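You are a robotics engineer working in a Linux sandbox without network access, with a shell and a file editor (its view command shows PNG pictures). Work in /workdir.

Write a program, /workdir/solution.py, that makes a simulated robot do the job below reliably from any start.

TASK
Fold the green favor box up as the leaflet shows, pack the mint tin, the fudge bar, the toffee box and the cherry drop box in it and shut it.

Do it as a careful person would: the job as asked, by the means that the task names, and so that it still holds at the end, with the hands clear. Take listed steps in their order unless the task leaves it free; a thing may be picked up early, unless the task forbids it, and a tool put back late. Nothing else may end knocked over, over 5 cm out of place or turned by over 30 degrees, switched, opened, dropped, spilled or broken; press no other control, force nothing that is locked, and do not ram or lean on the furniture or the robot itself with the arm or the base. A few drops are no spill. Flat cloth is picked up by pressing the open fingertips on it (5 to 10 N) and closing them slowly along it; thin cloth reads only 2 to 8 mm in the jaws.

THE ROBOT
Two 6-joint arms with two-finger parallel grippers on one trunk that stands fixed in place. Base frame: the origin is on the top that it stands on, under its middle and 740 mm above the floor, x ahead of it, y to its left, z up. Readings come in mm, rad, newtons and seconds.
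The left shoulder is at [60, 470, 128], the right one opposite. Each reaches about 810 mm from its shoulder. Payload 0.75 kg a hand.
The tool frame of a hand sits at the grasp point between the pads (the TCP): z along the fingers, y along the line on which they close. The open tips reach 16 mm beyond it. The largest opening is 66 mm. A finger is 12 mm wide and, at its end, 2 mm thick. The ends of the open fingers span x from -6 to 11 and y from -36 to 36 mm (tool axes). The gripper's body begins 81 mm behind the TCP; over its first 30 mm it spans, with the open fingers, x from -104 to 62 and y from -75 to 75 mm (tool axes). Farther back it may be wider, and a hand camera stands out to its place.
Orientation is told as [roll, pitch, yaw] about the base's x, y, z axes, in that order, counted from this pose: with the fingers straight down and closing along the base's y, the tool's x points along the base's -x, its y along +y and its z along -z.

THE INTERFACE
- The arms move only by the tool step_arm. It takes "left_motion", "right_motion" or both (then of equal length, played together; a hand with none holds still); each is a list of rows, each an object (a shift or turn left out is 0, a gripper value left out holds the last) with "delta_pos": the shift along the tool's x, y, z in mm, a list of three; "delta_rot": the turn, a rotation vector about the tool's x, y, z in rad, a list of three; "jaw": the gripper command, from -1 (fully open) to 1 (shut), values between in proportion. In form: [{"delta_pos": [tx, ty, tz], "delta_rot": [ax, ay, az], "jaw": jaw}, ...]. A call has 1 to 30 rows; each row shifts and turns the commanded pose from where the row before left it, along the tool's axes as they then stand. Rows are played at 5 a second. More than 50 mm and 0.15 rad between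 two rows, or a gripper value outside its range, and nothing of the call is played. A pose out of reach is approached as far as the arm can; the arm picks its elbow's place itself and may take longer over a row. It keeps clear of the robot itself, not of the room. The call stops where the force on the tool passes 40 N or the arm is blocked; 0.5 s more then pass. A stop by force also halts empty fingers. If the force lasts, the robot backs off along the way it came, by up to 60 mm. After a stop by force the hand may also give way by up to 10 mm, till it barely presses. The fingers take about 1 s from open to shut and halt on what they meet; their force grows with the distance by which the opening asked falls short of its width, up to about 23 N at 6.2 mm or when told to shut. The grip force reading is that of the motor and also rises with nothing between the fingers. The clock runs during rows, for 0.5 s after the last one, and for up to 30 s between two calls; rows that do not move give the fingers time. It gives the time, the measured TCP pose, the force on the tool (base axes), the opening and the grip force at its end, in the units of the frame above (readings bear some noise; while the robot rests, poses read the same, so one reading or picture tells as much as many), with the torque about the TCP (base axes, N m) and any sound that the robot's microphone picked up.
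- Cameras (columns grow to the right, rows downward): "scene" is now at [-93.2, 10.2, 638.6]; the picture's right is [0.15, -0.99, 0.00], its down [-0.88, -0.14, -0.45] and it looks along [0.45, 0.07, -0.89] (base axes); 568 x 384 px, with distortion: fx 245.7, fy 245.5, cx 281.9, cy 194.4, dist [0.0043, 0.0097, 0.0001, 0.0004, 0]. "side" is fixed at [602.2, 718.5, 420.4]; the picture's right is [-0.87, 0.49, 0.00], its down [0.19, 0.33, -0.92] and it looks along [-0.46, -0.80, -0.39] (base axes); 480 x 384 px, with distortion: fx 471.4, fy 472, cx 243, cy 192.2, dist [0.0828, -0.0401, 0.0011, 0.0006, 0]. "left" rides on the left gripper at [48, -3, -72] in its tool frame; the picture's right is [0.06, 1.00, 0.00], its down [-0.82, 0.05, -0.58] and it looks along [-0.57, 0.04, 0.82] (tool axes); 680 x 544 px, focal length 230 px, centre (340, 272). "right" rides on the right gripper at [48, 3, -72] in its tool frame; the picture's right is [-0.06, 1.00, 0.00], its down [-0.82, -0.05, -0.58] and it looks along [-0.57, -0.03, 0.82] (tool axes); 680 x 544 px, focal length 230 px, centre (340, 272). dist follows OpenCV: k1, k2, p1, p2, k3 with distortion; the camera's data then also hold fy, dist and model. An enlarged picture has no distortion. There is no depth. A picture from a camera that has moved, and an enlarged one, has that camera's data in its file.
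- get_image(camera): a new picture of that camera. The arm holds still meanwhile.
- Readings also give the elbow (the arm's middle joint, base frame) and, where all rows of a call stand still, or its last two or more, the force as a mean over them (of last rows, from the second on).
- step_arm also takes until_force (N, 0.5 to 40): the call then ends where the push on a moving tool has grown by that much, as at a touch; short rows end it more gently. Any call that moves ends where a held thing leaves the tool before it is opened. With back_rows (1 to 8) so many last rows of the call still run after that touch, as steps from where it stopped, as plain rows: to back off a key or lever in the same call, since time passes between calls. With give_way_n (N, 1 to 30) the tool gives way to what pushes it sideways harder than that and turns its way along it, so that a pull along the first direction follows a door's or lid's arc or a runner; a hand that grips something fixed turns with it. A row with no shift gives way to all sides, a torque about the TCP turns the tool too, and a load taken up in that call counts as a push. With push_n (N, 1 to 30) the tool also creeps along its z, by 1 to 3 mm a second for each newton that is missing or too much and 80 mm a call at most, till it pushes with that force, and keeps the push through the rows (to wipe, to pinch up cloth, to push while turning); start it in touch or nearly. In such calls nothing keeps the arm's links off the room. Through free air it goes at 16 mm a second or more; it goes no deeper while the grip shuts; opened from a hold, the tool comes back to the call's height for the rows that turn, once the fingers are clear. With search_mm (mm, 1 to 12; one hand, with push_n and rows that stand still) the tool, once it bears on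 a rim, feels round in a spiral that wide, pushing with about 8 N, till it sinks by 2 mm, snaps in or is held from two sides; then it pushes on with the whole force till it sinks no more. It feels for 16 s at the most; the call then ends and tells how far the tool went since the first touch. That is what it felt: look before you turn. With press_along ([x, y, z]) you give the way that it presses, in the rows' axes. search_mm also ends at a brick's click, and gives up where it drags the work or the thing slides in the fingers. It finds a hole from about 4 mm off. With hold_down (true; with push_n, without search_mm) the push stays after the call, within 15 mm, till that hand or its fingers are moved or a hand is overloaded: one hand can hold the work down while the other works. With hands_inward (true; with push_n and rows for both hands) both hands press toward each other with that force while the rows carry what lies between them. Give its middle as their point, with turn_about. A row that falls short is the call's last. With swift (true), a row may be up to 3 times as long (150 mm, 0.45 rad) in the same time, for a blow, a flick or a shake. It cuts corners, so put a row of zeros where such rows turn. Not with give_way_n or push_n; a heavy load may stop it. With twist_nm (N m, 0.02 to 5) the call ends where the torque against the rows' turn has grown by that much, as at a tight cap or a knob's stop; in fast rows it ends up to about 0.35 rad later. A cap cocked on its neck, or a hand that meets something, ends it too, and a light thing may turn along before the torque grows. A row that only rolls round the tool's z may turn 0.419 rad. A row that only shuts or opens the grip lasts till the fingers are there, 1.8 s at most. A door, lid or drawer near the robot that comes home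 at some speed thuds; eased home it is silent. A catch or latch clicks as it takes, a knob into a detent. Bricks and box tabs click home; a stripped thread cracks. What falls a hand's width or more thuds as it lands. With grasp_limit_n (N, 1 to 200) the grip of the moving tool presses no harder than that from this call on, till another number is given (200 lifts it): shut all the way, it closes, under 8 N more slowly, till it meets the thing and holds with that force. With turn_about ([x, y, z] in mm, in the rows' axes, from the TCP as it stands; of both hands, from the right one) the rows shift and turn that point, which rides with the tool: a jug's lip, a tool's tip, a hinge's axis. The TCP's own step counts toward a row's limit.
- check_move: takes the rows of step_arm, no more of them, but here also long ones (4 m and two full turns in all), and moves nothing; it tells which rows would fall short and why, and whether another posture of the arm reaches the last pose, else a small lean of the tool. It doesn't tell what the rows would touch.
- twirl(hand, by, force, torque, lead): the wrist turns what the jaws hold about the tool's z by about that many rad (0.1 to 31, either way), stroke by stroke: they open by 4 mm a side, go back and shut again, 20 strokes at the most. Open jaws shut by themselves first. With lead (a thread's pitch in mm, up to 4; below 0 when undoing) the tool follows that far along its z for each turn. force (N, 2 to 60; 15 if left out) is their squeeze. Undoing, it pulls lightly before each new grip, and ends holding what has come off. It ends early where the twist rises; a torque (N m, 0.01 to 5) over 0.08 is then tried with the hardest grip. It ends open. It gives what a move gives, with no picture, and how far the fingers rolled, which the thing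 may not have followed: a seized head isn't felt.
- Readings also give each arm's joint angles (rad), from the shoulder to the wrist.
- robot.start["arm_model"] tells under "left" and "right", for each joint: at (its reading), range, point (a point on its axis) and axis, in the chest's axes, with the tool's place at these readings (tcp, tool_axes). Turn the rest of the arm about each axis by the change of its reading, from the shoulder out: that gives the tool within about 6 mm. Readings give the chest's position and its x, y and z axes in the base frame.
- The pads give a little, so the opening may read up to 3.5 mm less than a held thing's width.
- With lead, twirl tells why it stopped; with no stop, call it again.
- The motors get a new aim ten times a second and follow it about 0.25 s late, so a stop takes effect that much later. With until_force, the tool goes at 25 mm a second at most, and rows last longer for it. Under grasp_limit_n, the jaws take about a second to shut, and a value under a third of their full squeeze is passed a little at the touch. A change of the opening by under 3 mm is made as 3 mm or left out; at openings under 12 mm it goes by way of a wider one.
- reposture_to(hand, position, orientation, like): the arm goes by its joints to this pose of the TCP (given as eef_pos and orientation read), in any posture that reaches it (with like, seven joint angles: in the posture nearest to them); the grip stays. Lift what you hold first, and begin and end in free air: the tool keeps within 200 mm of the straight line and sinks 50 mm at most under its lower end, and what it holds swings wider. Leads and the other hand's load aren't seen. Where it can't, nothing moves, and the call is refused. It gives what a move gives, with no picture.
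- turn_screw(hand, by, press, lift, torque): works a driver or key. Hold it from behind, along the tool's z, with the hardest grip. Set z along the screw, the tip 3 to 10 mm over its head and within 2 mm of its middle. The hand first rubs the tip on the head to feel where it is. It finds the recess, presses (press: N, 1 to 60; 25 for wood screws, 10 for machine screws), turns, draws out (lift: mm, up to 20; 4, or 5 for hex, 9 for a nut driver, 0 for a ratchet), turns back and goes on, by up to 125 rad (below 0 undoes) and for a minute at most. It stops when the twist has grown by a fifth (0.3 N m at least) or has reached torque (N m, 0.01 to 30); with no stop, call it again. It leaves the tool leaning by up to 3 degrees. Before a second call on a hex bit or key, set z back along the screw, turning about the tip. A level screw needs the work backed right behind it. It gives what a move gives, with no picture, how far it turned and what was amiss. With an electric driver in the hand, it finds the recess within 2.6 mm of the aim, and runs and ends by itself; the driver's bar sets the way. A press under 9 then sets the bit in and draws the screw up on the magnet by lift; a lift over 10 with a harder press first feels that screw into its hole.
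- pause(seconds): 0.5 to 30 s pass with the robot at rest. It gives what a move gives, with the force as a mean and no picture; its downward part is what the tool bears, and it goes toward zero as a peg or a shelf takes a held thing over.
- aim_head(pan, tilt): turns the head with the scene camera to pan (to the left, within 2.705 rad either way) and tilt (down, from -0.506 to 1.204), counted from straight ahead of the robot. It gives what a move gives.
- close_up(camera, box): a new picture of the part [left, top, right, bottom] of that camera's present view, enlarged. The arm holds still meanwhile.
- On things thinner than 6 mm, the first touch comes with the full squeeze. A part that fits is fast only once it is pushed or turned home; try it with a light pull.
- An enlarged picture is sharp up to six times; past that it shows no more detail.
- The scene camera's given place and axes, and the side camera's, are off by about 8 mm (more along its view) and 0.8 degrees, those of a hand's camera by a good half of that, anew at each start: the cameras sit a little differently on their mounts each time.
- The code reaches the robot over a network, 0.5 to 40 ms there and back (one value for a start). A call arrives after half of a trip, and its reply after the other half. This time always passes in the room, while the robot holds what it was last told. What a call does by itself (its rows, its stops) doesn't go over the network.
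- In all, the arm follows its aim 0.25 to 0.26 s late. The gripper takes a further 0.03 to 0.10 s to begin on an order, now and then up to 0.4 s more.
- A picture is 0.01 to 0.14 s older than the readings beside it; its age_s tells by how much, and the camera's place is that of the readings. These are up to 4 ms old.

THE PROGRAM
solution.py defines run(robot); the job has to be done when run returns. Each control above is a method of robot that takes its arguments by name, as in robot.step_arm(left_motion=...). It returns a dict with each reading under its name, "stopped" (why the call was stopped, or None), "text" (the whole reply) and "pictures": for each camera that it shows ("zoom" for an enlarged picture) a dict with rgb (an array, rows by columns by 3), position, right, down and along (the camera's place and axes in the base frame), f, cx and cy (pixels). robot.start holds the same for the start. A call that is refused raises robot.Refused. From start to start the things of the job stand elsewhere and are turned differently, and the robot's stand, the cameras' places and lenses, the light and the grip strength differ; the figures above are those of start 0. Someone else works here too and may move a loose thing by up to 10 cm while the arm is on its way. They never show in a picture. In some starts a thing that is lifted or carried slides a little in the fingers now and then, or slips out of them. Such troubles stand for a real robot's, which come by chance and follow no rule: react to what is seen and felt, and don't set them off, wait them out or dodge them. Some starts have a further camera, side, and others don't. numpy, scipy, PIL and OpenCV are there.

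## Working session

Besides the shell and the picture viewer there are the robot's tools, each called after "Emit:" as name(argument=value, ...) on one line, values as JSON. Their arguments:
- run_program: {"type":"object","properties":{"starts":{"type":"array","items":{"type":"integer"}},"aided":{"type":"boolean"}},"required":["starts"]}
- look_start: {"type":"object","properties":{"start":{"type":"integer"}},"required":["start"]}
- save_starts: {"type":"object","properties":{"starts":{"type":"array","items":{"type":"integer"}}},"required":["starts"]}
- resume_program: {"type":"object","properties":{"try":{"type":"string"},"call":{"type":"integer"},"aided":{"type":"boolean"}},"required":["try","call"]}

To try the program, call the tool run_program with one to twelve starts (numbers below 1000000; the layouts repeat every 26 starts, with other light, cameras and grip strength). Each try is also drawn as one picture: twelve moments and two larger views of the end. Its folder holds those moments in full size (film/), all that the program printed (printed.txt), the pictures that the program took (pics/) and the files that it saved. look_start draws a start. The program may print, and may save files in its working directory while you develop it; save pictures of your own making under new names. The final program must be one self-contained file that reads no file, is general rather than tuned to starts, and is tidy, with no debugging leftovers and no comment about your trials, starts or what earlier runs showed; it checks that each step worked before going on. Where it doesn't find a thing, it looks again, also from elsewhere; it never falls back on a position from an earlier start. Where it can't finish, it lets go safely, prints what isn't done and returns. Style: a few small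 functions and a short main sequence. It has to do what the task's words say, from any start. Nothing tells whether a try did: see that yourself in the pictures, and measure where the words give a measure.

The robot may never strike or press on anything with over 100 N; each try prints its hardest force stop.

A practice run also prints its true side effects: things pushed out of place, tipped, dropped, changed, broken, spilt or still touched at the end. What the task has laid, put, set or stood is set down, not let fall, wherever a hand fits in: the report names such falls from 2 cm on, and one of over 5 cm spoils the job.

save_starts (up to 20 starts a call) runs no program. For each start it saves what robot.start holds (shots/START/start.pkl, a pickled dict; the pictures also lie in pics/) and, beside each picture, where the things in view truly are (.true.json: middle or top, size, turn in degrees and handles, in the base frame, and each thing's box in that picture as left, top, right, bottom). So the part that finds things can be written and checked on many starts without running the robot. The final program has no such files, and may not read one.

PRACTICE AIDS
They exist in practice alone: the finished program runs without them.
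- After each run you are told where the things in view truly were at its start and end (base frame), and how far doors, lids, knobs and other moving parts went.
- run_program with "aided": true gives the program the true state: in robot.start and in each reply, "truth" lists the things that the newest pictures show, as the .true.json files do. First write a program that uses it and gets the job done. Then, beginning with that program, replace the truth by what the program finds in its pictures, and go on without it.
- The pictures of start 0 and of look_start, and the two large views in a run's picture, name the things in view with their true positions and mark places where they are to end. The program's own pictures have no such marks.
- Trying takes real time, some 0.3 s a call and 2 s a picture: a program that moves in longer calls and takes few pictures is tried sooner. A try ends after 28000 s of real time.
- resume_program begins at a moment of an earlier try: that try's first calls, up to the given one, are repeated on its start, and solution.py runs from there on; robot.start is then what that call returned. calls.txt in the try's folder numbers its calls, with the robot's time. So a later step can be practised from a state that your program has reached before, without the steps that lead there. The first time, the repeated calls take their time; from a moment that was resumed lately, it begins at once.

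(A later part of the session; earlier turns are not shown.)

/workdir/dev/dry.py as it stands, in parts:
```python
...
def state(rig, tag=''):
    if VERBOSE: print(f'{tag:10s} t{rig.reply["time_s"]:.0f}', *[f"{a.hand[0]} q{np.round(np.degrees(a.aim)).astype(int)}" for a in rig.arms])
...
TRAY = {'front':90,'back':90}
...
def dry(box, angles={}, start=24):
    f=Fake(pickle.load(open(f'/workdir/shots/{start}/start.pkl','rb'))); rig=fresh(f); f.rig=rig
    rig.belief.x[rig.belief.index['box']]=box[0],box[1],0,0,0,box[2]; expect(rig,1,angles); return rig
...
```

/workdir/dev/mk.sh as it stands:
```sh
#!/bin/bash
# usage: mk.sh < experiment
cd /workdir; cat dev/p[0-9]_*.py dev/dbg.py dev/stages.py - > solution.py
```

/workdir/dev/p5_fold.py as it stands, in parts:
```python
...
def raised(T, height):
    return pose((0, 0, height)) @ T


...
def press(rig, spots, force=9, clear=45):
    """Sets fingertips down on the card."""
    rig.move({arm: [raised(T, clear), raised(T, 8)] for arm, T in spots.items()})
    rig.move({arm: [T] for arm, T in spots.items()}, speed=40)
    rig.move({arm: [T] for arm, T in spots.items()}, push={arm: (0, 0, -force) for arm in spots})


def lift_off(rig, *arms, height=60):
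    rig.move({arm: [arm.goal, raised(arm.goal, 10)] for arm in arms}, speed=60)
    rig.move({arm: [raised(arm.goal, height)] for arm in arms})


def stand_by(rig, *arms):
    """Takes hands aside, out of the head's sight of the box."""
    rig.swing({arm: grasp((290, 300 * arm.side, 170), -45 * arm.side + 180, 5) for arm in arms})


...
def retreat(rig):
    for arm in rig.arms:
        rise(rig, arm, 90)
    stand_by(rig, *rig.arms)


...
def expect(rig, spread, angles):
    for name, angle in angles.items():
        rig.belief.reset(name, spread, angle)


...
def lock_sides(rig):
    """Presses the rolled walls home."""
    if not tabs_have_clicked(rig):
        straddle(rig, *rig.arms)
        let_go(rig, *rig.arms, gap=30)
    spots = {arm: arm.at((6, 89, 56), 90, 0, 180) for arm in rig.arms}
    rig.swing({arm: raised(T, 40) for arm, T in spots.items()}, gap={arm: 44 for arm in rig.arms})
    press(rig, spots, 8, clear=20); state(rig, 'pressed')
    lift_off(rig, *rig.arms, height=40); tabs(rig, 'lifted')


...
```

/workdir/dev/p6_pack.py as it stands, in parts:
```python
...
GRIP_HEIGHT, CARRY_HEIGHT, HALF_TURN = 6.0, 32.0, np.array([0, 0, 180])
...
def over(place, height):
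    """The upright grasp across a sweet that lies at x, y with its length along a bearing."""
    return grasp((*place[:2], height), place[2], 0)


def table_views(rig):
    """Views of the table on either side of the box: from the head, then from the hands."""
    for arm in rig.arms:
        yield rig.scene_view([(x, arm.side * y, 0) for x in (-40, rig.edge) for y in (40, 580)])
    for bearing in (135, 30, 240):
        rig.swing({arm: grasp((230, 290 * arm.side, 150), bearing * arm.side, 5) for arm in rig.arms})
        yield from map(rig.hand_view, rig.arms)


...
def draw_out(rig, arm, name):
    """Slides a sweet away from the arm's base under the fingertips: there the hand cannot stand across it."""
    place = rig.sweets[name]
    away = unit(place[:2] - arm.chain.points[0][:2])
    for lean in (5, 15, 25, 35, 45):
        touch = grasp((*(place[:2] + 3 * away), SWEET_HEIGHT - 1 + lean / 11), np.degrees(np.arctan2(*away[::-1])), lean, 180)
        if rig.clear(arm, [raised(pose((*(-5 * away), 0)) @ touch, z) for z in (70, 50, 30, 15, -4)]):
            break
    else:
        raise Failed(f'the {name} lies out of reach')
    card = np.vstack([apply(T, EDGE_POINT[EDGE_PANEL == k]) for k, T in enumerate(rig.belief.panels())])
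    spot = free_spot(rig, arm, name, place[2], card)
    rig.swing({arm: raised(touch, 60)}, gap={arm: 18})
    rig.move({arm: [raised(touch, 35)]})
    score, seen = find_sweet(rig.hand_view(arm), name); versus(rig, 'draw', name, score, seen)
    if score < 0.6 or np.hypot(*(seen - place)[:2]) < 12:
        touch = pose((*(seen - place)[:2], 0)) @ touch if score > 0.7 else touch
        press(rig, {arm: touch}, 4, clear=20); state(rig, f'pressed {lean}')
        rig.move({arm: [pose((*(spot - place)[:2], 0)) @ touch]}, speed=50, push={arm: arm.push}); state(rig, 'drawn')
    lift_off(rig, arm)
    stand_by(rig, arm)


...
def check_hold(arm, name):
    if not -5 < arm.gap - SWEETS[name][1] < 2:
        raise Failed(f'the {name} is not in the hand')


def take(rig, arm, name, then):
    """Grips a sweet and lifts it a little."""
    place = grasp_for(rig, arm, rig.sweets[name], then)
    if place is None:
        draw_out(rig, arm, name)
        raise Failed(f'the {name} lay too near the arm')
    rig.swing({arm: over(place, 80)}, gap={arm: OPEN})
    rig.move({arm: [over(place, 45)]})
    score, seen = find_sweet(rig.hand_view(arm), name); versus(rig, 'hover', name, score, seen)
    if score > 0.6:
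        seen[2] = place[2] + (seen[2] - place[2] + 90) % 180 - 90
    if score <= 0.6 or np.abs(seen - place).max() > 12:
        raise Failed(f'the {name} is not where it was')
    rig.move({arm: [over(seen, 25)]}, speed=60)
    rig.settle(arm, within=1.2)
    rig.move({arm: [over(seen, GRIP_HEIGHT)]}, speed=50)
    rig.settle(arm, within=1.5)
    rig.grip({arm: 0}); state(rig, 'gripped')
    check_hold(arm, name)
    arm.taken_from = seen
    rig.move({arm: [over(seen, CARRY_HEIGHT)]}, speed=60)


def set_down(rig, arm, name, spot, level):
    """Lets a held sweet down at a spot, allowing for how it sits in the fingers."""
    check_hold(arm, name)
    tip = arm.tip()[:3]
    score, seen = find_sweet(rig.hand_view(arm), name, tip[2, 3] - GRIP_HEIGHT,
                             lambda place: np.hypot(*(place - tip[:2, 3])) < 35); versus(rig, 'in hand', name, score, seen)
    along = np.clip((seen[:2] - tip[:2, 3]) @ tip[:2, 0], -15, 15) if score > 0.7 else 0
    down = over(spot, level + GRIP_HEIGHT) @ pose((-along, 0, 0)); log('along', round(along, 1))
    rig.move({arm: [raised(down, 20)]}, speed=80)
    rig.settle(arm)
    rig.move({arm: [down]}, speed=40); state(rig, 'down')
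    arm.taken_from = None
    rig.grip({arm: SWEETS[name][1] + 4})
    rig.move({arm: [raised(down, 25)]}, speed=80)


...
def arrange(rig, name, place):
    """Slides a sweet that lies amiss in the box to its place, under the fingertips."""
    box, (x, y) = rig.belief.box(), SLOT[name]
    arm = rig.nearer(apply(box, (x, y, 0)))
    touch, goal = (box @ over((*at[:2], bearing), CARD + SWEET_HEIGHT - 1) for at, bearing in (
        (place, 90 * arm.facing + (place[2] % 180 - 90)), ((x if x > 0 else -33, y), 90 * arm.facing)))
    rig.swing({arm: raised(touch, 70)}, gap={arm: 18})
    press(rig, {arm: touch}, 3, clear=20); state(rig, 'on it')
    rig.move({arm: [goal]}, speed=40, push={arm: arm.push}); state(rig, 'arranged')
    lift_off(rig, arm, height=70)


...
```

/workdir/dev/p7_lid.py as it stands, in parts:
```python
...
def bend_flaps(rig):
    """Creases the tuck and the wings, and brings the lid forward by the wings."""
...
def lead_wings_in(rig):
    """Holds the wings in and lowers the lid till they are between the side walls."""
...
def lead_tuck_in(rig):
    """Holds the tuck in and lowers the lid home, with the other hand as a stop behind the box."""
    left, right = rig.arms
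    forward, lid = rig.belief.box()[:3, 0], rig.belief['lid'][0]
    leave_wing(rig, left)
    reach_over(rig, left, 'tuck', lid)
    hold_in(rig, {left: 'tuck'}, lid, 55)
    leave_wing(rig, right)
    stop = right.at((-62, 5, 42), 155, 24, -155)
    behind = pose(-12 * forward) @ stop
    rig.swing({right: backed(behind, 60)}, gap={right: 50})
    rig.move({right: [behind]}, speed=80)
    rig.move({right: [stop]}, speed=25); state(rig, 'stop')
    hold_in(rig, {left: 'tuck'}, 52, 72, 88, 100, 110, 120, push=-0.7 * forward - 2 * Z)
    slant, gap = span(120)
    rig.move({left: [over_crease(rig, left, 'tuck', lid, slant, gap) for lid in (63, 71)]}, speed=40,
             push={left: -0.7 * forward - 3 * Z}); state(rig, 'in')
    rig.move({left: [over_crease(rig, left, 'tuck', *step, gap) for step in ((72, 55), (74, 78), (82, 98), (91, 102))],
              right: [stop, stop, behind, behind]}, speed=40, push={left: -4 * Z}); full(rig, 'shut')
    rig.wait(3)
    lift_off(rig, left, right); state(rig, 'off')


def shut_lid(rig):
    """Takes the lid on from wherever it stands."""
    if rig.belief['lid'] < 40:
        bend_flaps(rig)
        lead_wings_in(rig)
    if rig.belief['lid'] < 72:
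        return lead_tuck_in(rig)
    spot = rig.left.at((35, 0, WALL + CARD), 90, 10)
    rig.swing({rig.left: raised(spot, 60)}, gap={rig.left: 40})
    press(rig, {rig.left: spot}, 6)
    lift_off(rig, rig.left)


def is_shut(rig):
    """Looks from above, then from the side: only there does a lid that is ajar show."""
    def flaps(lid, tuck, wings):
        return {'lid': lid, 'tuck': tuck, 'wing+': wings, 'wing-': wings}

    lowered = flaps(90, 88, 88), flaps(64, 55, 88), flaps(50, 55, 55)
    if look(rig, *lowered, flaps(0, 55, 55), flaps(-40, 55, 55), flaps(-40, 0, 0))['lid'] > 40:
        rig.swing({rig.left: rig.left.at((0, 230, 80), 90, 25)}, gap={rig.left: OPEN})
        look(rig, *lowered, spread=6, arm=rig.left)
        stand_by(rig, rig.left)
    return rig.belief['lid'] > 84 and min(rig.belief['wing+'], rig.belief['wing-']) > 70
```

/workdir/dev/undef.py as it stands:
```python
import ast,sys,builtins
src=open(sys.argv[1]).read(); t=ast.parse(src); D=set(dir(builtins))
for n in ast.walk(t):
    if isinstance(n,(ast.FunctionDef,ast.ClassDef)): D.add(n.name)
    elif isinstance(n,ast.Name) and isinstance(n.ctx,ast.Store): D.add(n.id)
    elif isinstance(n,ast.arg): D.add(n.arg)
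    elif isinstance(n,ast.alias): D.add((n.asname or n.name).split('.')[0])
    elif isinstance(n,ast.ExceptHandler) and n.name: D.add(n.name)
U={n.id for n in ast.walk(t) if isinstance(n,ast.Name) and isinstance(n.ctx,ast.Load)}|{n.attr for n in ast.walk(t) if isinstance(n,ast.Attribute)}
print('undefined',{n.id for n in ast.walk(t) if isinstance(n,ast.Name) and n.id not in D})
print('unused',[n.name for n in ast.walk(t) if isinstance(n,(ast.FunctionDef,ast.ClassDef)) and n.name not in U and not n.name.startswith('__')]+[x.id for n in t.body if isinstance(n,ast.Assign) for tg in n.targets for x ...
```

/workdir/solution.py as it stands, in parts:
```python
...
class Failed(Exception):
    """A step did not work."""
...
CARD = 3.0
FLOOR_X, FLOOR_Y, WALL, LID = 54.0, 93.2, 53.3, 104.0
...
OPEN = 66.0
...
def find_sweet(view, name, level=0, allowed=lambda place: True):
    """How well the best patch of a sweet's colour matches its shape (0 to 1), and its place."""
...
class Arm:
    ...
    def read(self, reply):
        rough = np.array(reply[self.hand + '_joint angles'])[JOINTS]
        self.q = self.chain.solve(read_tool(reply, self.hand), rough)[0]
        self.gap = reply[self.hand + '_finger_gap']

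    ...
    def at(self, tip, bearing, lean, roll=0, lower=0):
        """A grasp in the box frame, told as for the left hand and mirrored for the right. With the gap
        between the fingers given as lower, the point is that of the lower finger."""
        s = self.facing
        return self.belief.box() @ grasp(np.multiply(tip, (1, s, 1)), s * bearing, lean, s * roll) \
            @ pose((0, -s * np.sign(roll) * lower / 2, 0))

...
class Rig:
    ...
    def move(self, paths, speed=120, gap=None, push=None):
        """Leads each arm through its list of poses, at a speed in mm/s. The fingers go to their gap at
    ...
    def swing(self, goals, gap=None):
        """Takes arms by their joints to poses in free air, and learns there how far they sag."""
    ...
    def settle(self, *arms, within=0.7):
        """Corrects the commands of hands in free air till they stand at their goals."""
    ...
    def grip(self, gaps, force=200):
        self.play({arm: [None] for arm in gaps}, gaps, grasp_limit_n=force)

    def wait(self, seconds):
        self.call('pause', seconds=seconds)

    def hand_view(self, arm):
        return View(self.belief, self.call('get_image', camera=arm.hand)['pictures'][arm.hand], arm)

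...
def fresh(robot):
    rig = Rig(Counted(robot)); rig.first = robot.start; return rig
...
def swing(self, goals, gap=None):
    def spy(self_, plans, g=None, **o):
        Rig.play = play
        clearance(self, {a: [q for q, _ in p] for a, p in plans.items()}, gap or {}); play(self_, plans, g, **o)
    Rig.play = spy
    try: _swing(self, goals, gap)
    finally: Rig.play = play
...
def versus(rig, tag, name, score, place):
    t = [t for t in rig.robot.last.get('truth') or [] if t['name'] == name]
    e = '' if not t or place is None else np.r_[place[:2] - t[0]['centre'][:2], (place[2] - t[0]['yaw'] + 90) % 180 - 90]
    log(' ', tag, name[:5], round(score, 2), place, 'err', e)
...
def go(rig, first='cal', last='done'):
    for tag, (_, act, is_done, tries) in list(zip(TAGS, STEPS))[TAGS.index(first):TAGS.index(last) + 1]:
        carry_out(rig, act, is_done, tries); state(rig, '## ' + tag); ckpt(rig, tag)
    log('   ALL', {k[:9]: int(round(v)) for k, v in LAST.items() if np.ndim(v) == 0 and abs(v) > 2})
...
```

View /workdir/tmp/v.png

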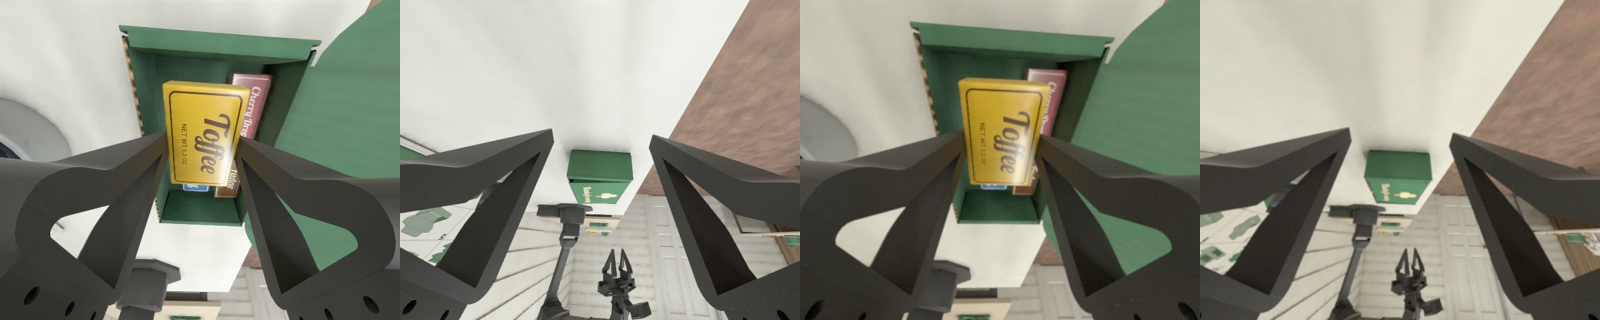

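```bash
cd /workdir; grep -hE '^along' runs/058_start*/log.txt | awk '{printf "%s ", $2}'; echo; grep -hE '^  in box' runs/058_start*/log.txt | awk '{printf "%s ", $NF}'; echo; grep -hE '^   at' runs/058_start*/log.txt | grep -v None | tr -d '\n' | sed 's/   at//g; s/  */ /g'; echo;  grep -hE '^look' runs/058_start*/log.txt | sed -E 's/look \[([^]]*)\].*/\1/' | awk '{m=0; for(i=1;i<=NF;i++) if($i>m) m=$i; printf "%d ", m}'; python3 - <<'E'
p='/workdir/dev/p6_pack.py'; s=open(p).read()
a=s.index('    rig.move({arm: [over(place, 45)]})'); b=s.index('def set_down(')
s=s[:a]+'''    for height in (45, 25):
        rig.move({arm: [over(place, height)]}, speed=80)
        score, seen = find_sweet(rig.hand_view(arm), name); versus(rig, f'hover{height}', name, score, seen)
        shift = (seen - place + 90) % (np.inf, np.inf, 180) - 90 if score > 0.6 else None
        if shift is None or np.abs(shift).max() > 12:
            raise Failed(f'the {name} is not where it was')
        place = place + shift
    rig.move({arm: [over(place, 24)]}, speed=60)
    rig.settle(arm, within=1.2)
    rig.move({arm: [over(place, GRIP_HEIGHT)]}, speed=25)
    rig.settle(arm, within=1.5)
    rig.grip({arm: 0}); state(rig, 'gripped')
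    check_hold(arm, name)
    arm.taken_from = place
    rig.move({arm: [over(place, CARRY_HEIGHT)]}, speed=60)


'''+s[b:]
s=s.replace('''        shift = (seen - place + 90) % (np.inf, np.inf, 180) - 90 if score > 0.6 else None
        if shift is None or np.abs(shift).max() > 12:
            raise Failed(f'the {name} is not where it was')
        place = place + shift
''','''        if score < 0.6 or np.abs(offset(seen, place)).max() > 12:
            raise Failed(f'the {name} is not where it was')
        place = place + offset(seen, place)
''')
s=s.replace('''def table_views(rig):''','''def offset(place, other):
    """The least shift and turn from one place of a sweet to another."""
    x, y, bearing = np.subtract(place, other)
    return np.array([x, y, (bearing + 90) % 180 - 90])


def table_views(rig):''')
s=s.replace("SWEET_HEIGHT - 1 + lean / 11","SWEET_HEIGHT + lean / 11").replace("press(rig, {arm: touch}, 4, clear=20)","press(rig, {arm: touch}, 3, clear=20)")
s=s.replace("(place, 90 * arm.facing + (place[2] % 180 - 90))","(place, 90 * arm.facing + place[2] % 180 - 90)")
open(p,'w').write(s)
p='/workdir/dev/p5_fold.py'; s=open(p).read()
s=s.replace("press(rig, spots, 8, clear=20); state(rig, 'pressed')\n","press(rig, spots, 12, clear=20)\n    rig.wait(2); state(rig, 'pressed')\n")
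open(p,'w').write(s)
p='/workdir/dev/p7_lid.py'; s=open(p).read()
a=s.index('def shut_lid('); b=s.index('def is_shut(')
s=s[:a]+'''def press_lid(rig):
    arm = rig.left
    spot = arm.at((35, 0, WALL + CARD), 90, 10)
    rig.swing({arm: raised(spot, 60)}, gap={arm: 24})
    press(rig, {arm: spot}, 4); state(rig, 'press')
    rig.wait(1)
    lift_off(rig, arm); state(rig, 'off')


def shut_lid(rig):
    """Takes the lid on from wherever it stands."""
    if rig.belief['lid'] < 40:
        bend_flaps(rig)
        lead_wings_in(rig)
    if rig.belief['lid'] < 72:
        lead_tuck_in(rig)
    press_lid(rig)


'''+s[b:]
s=s.replace("""    rig.wait(3)
    lift_off(rig, left, right); state(rig, 'off')
""","""    lift_off(rig, left, right); state(rig, 'off')
    stand_by(rig, right)
""")
s=s.replace("rig.left.at((0, 230, 80), 90, 25)","rig.left.at((0, 165, 75), 90, 60)")
open(p,'w').write(s)
E
dev/mk.sh <<'E'
def experiment(robot): go(fresh(robot))
E
python3 dev/undef.py solution.py
python3 dev/dry.py <<'E'
VERBOSE=False
for bx in ((225,0,-180),(255,-5,-186)):
    rig=dry(bx,{**TRAY,'lid':64,'tuck':55,'wing+':88,'wing-':88}); rig.edge=350
    stand_by(rig,*rig.arms); shut_lid(rig); expect(rig,1,{'lid':90,'tuck':88}); retreat(rig)
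    print('peer'); rig.swing({rig.left: rig.left.at((0, 165, 75), 90, 60)}, gap={rig.left: OPEN}); print(np.degrees(rig.left.aim), np.degrees(rig.left.chain.range).T); retreat(rig)
E
```

```text
-0.3 0.5 1.2 0.6 3.0 0.1 2.9 1.7 -0.9 0.6 -0.6 -0.1 2.1 2.6 -0.1 -1.8 -2.0 -0.7 0.2 -0.3 -0.2 1.1 0.2 0.4 0.6 0.0 -0.9 0.9 1.1 0.5 0.1 -0.8 0 -0.5 0.9 0 -1.2 -0.1 -0.3 0 
0.7 0.75 0.81 0.84 0.71 0.77 0.82 0.86 0 0.73 0.78 0 0.83 0.89 0.72 0 0.77 0 0.81 0.87 0.7 0 0.76 0 0.82 0.86 0 0.71 0.75 0.79 0.86 
 [-45.5 40.9 269. ] [-44.3 -41.7 270. ] [ 4.5 38.4 268.7] [ -1. -37.3 270.3] [-44.8 42.2 269.3] [-43. -41.7 270.9] [ 1.9 39.2 270. ] [ 2.1 -39.5 269.3] [-43.8 42.3 269.7] [-43.2 -41.8 270.2] [ 1.1 40.3 269.4] [ 2.9 -39.2 270.6] [-45.6 39.3 270.4] [-43. -40.6 271.1] [ 0.8 40.3 270.6] [ 2.6 -38.7 270.9] [-45.4 39.8 269.3] [-43.4 -43.6 269.2] [ 0.9 37.9 268.5] [ 1.8 -39.8 270.1] [-44.7 41.9 269.6] [-43.7 -42. 270.3] [ 0.9 40.8 268.9] [ 2.3 -39.1 270.4]
92 96 98 98 95 97 97 97 93 89 97 97 97 94 90 89 84 85 83 87 91 93 94 90 93 97 97 95 92 97 97 98 95 91 90 84 85 84 87 92 92 93 88 92 96 97 94 91 96 97 97 98 94 90 90 89 83 86 81 94 91 92 93 88 92 97 97 94 89 97 97 98 95 94 90 90 89 84 86 88 94 95 96 96 95 96 97 97 96 97 97 97 98 96 97 93 93 92 87 86 80 95 96 96 97 94 96 97 96 94 91 96 96 96 96 94 90 90 84 84 78 undefined set()
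unused ['run', 'overlay', 'true_box', 'truth_line', 'restore', 'snap', 'run', 'LID']
  CLOSE {('l', 'lid'): (15, 'f+', '2/3'), ('l', 'tuck'): (13, 'f-', '2/3')}
peer
[  36.    -5.2  150.3  100.5   45.5 -139.5] [[-175. -104.    2. -175. -105. -175.]
 [ 175.   70.  178.  175.  126.  175.]]
  CLOSE {('r', 'hand'): (13, 'f+', '0/11')}
  CLOSE {('l', 'lid'): (15, 'f+', '2/3'), ('l', 'tuck'): (13, 'f-', '2/3')}
peer
[  28.7    4.   138.3   86.9   53.1 -135.1] [[-175. -104.    2. -175. -105. -175.]
 [ 175.   70.  178.  175.  126.  175.]]
```

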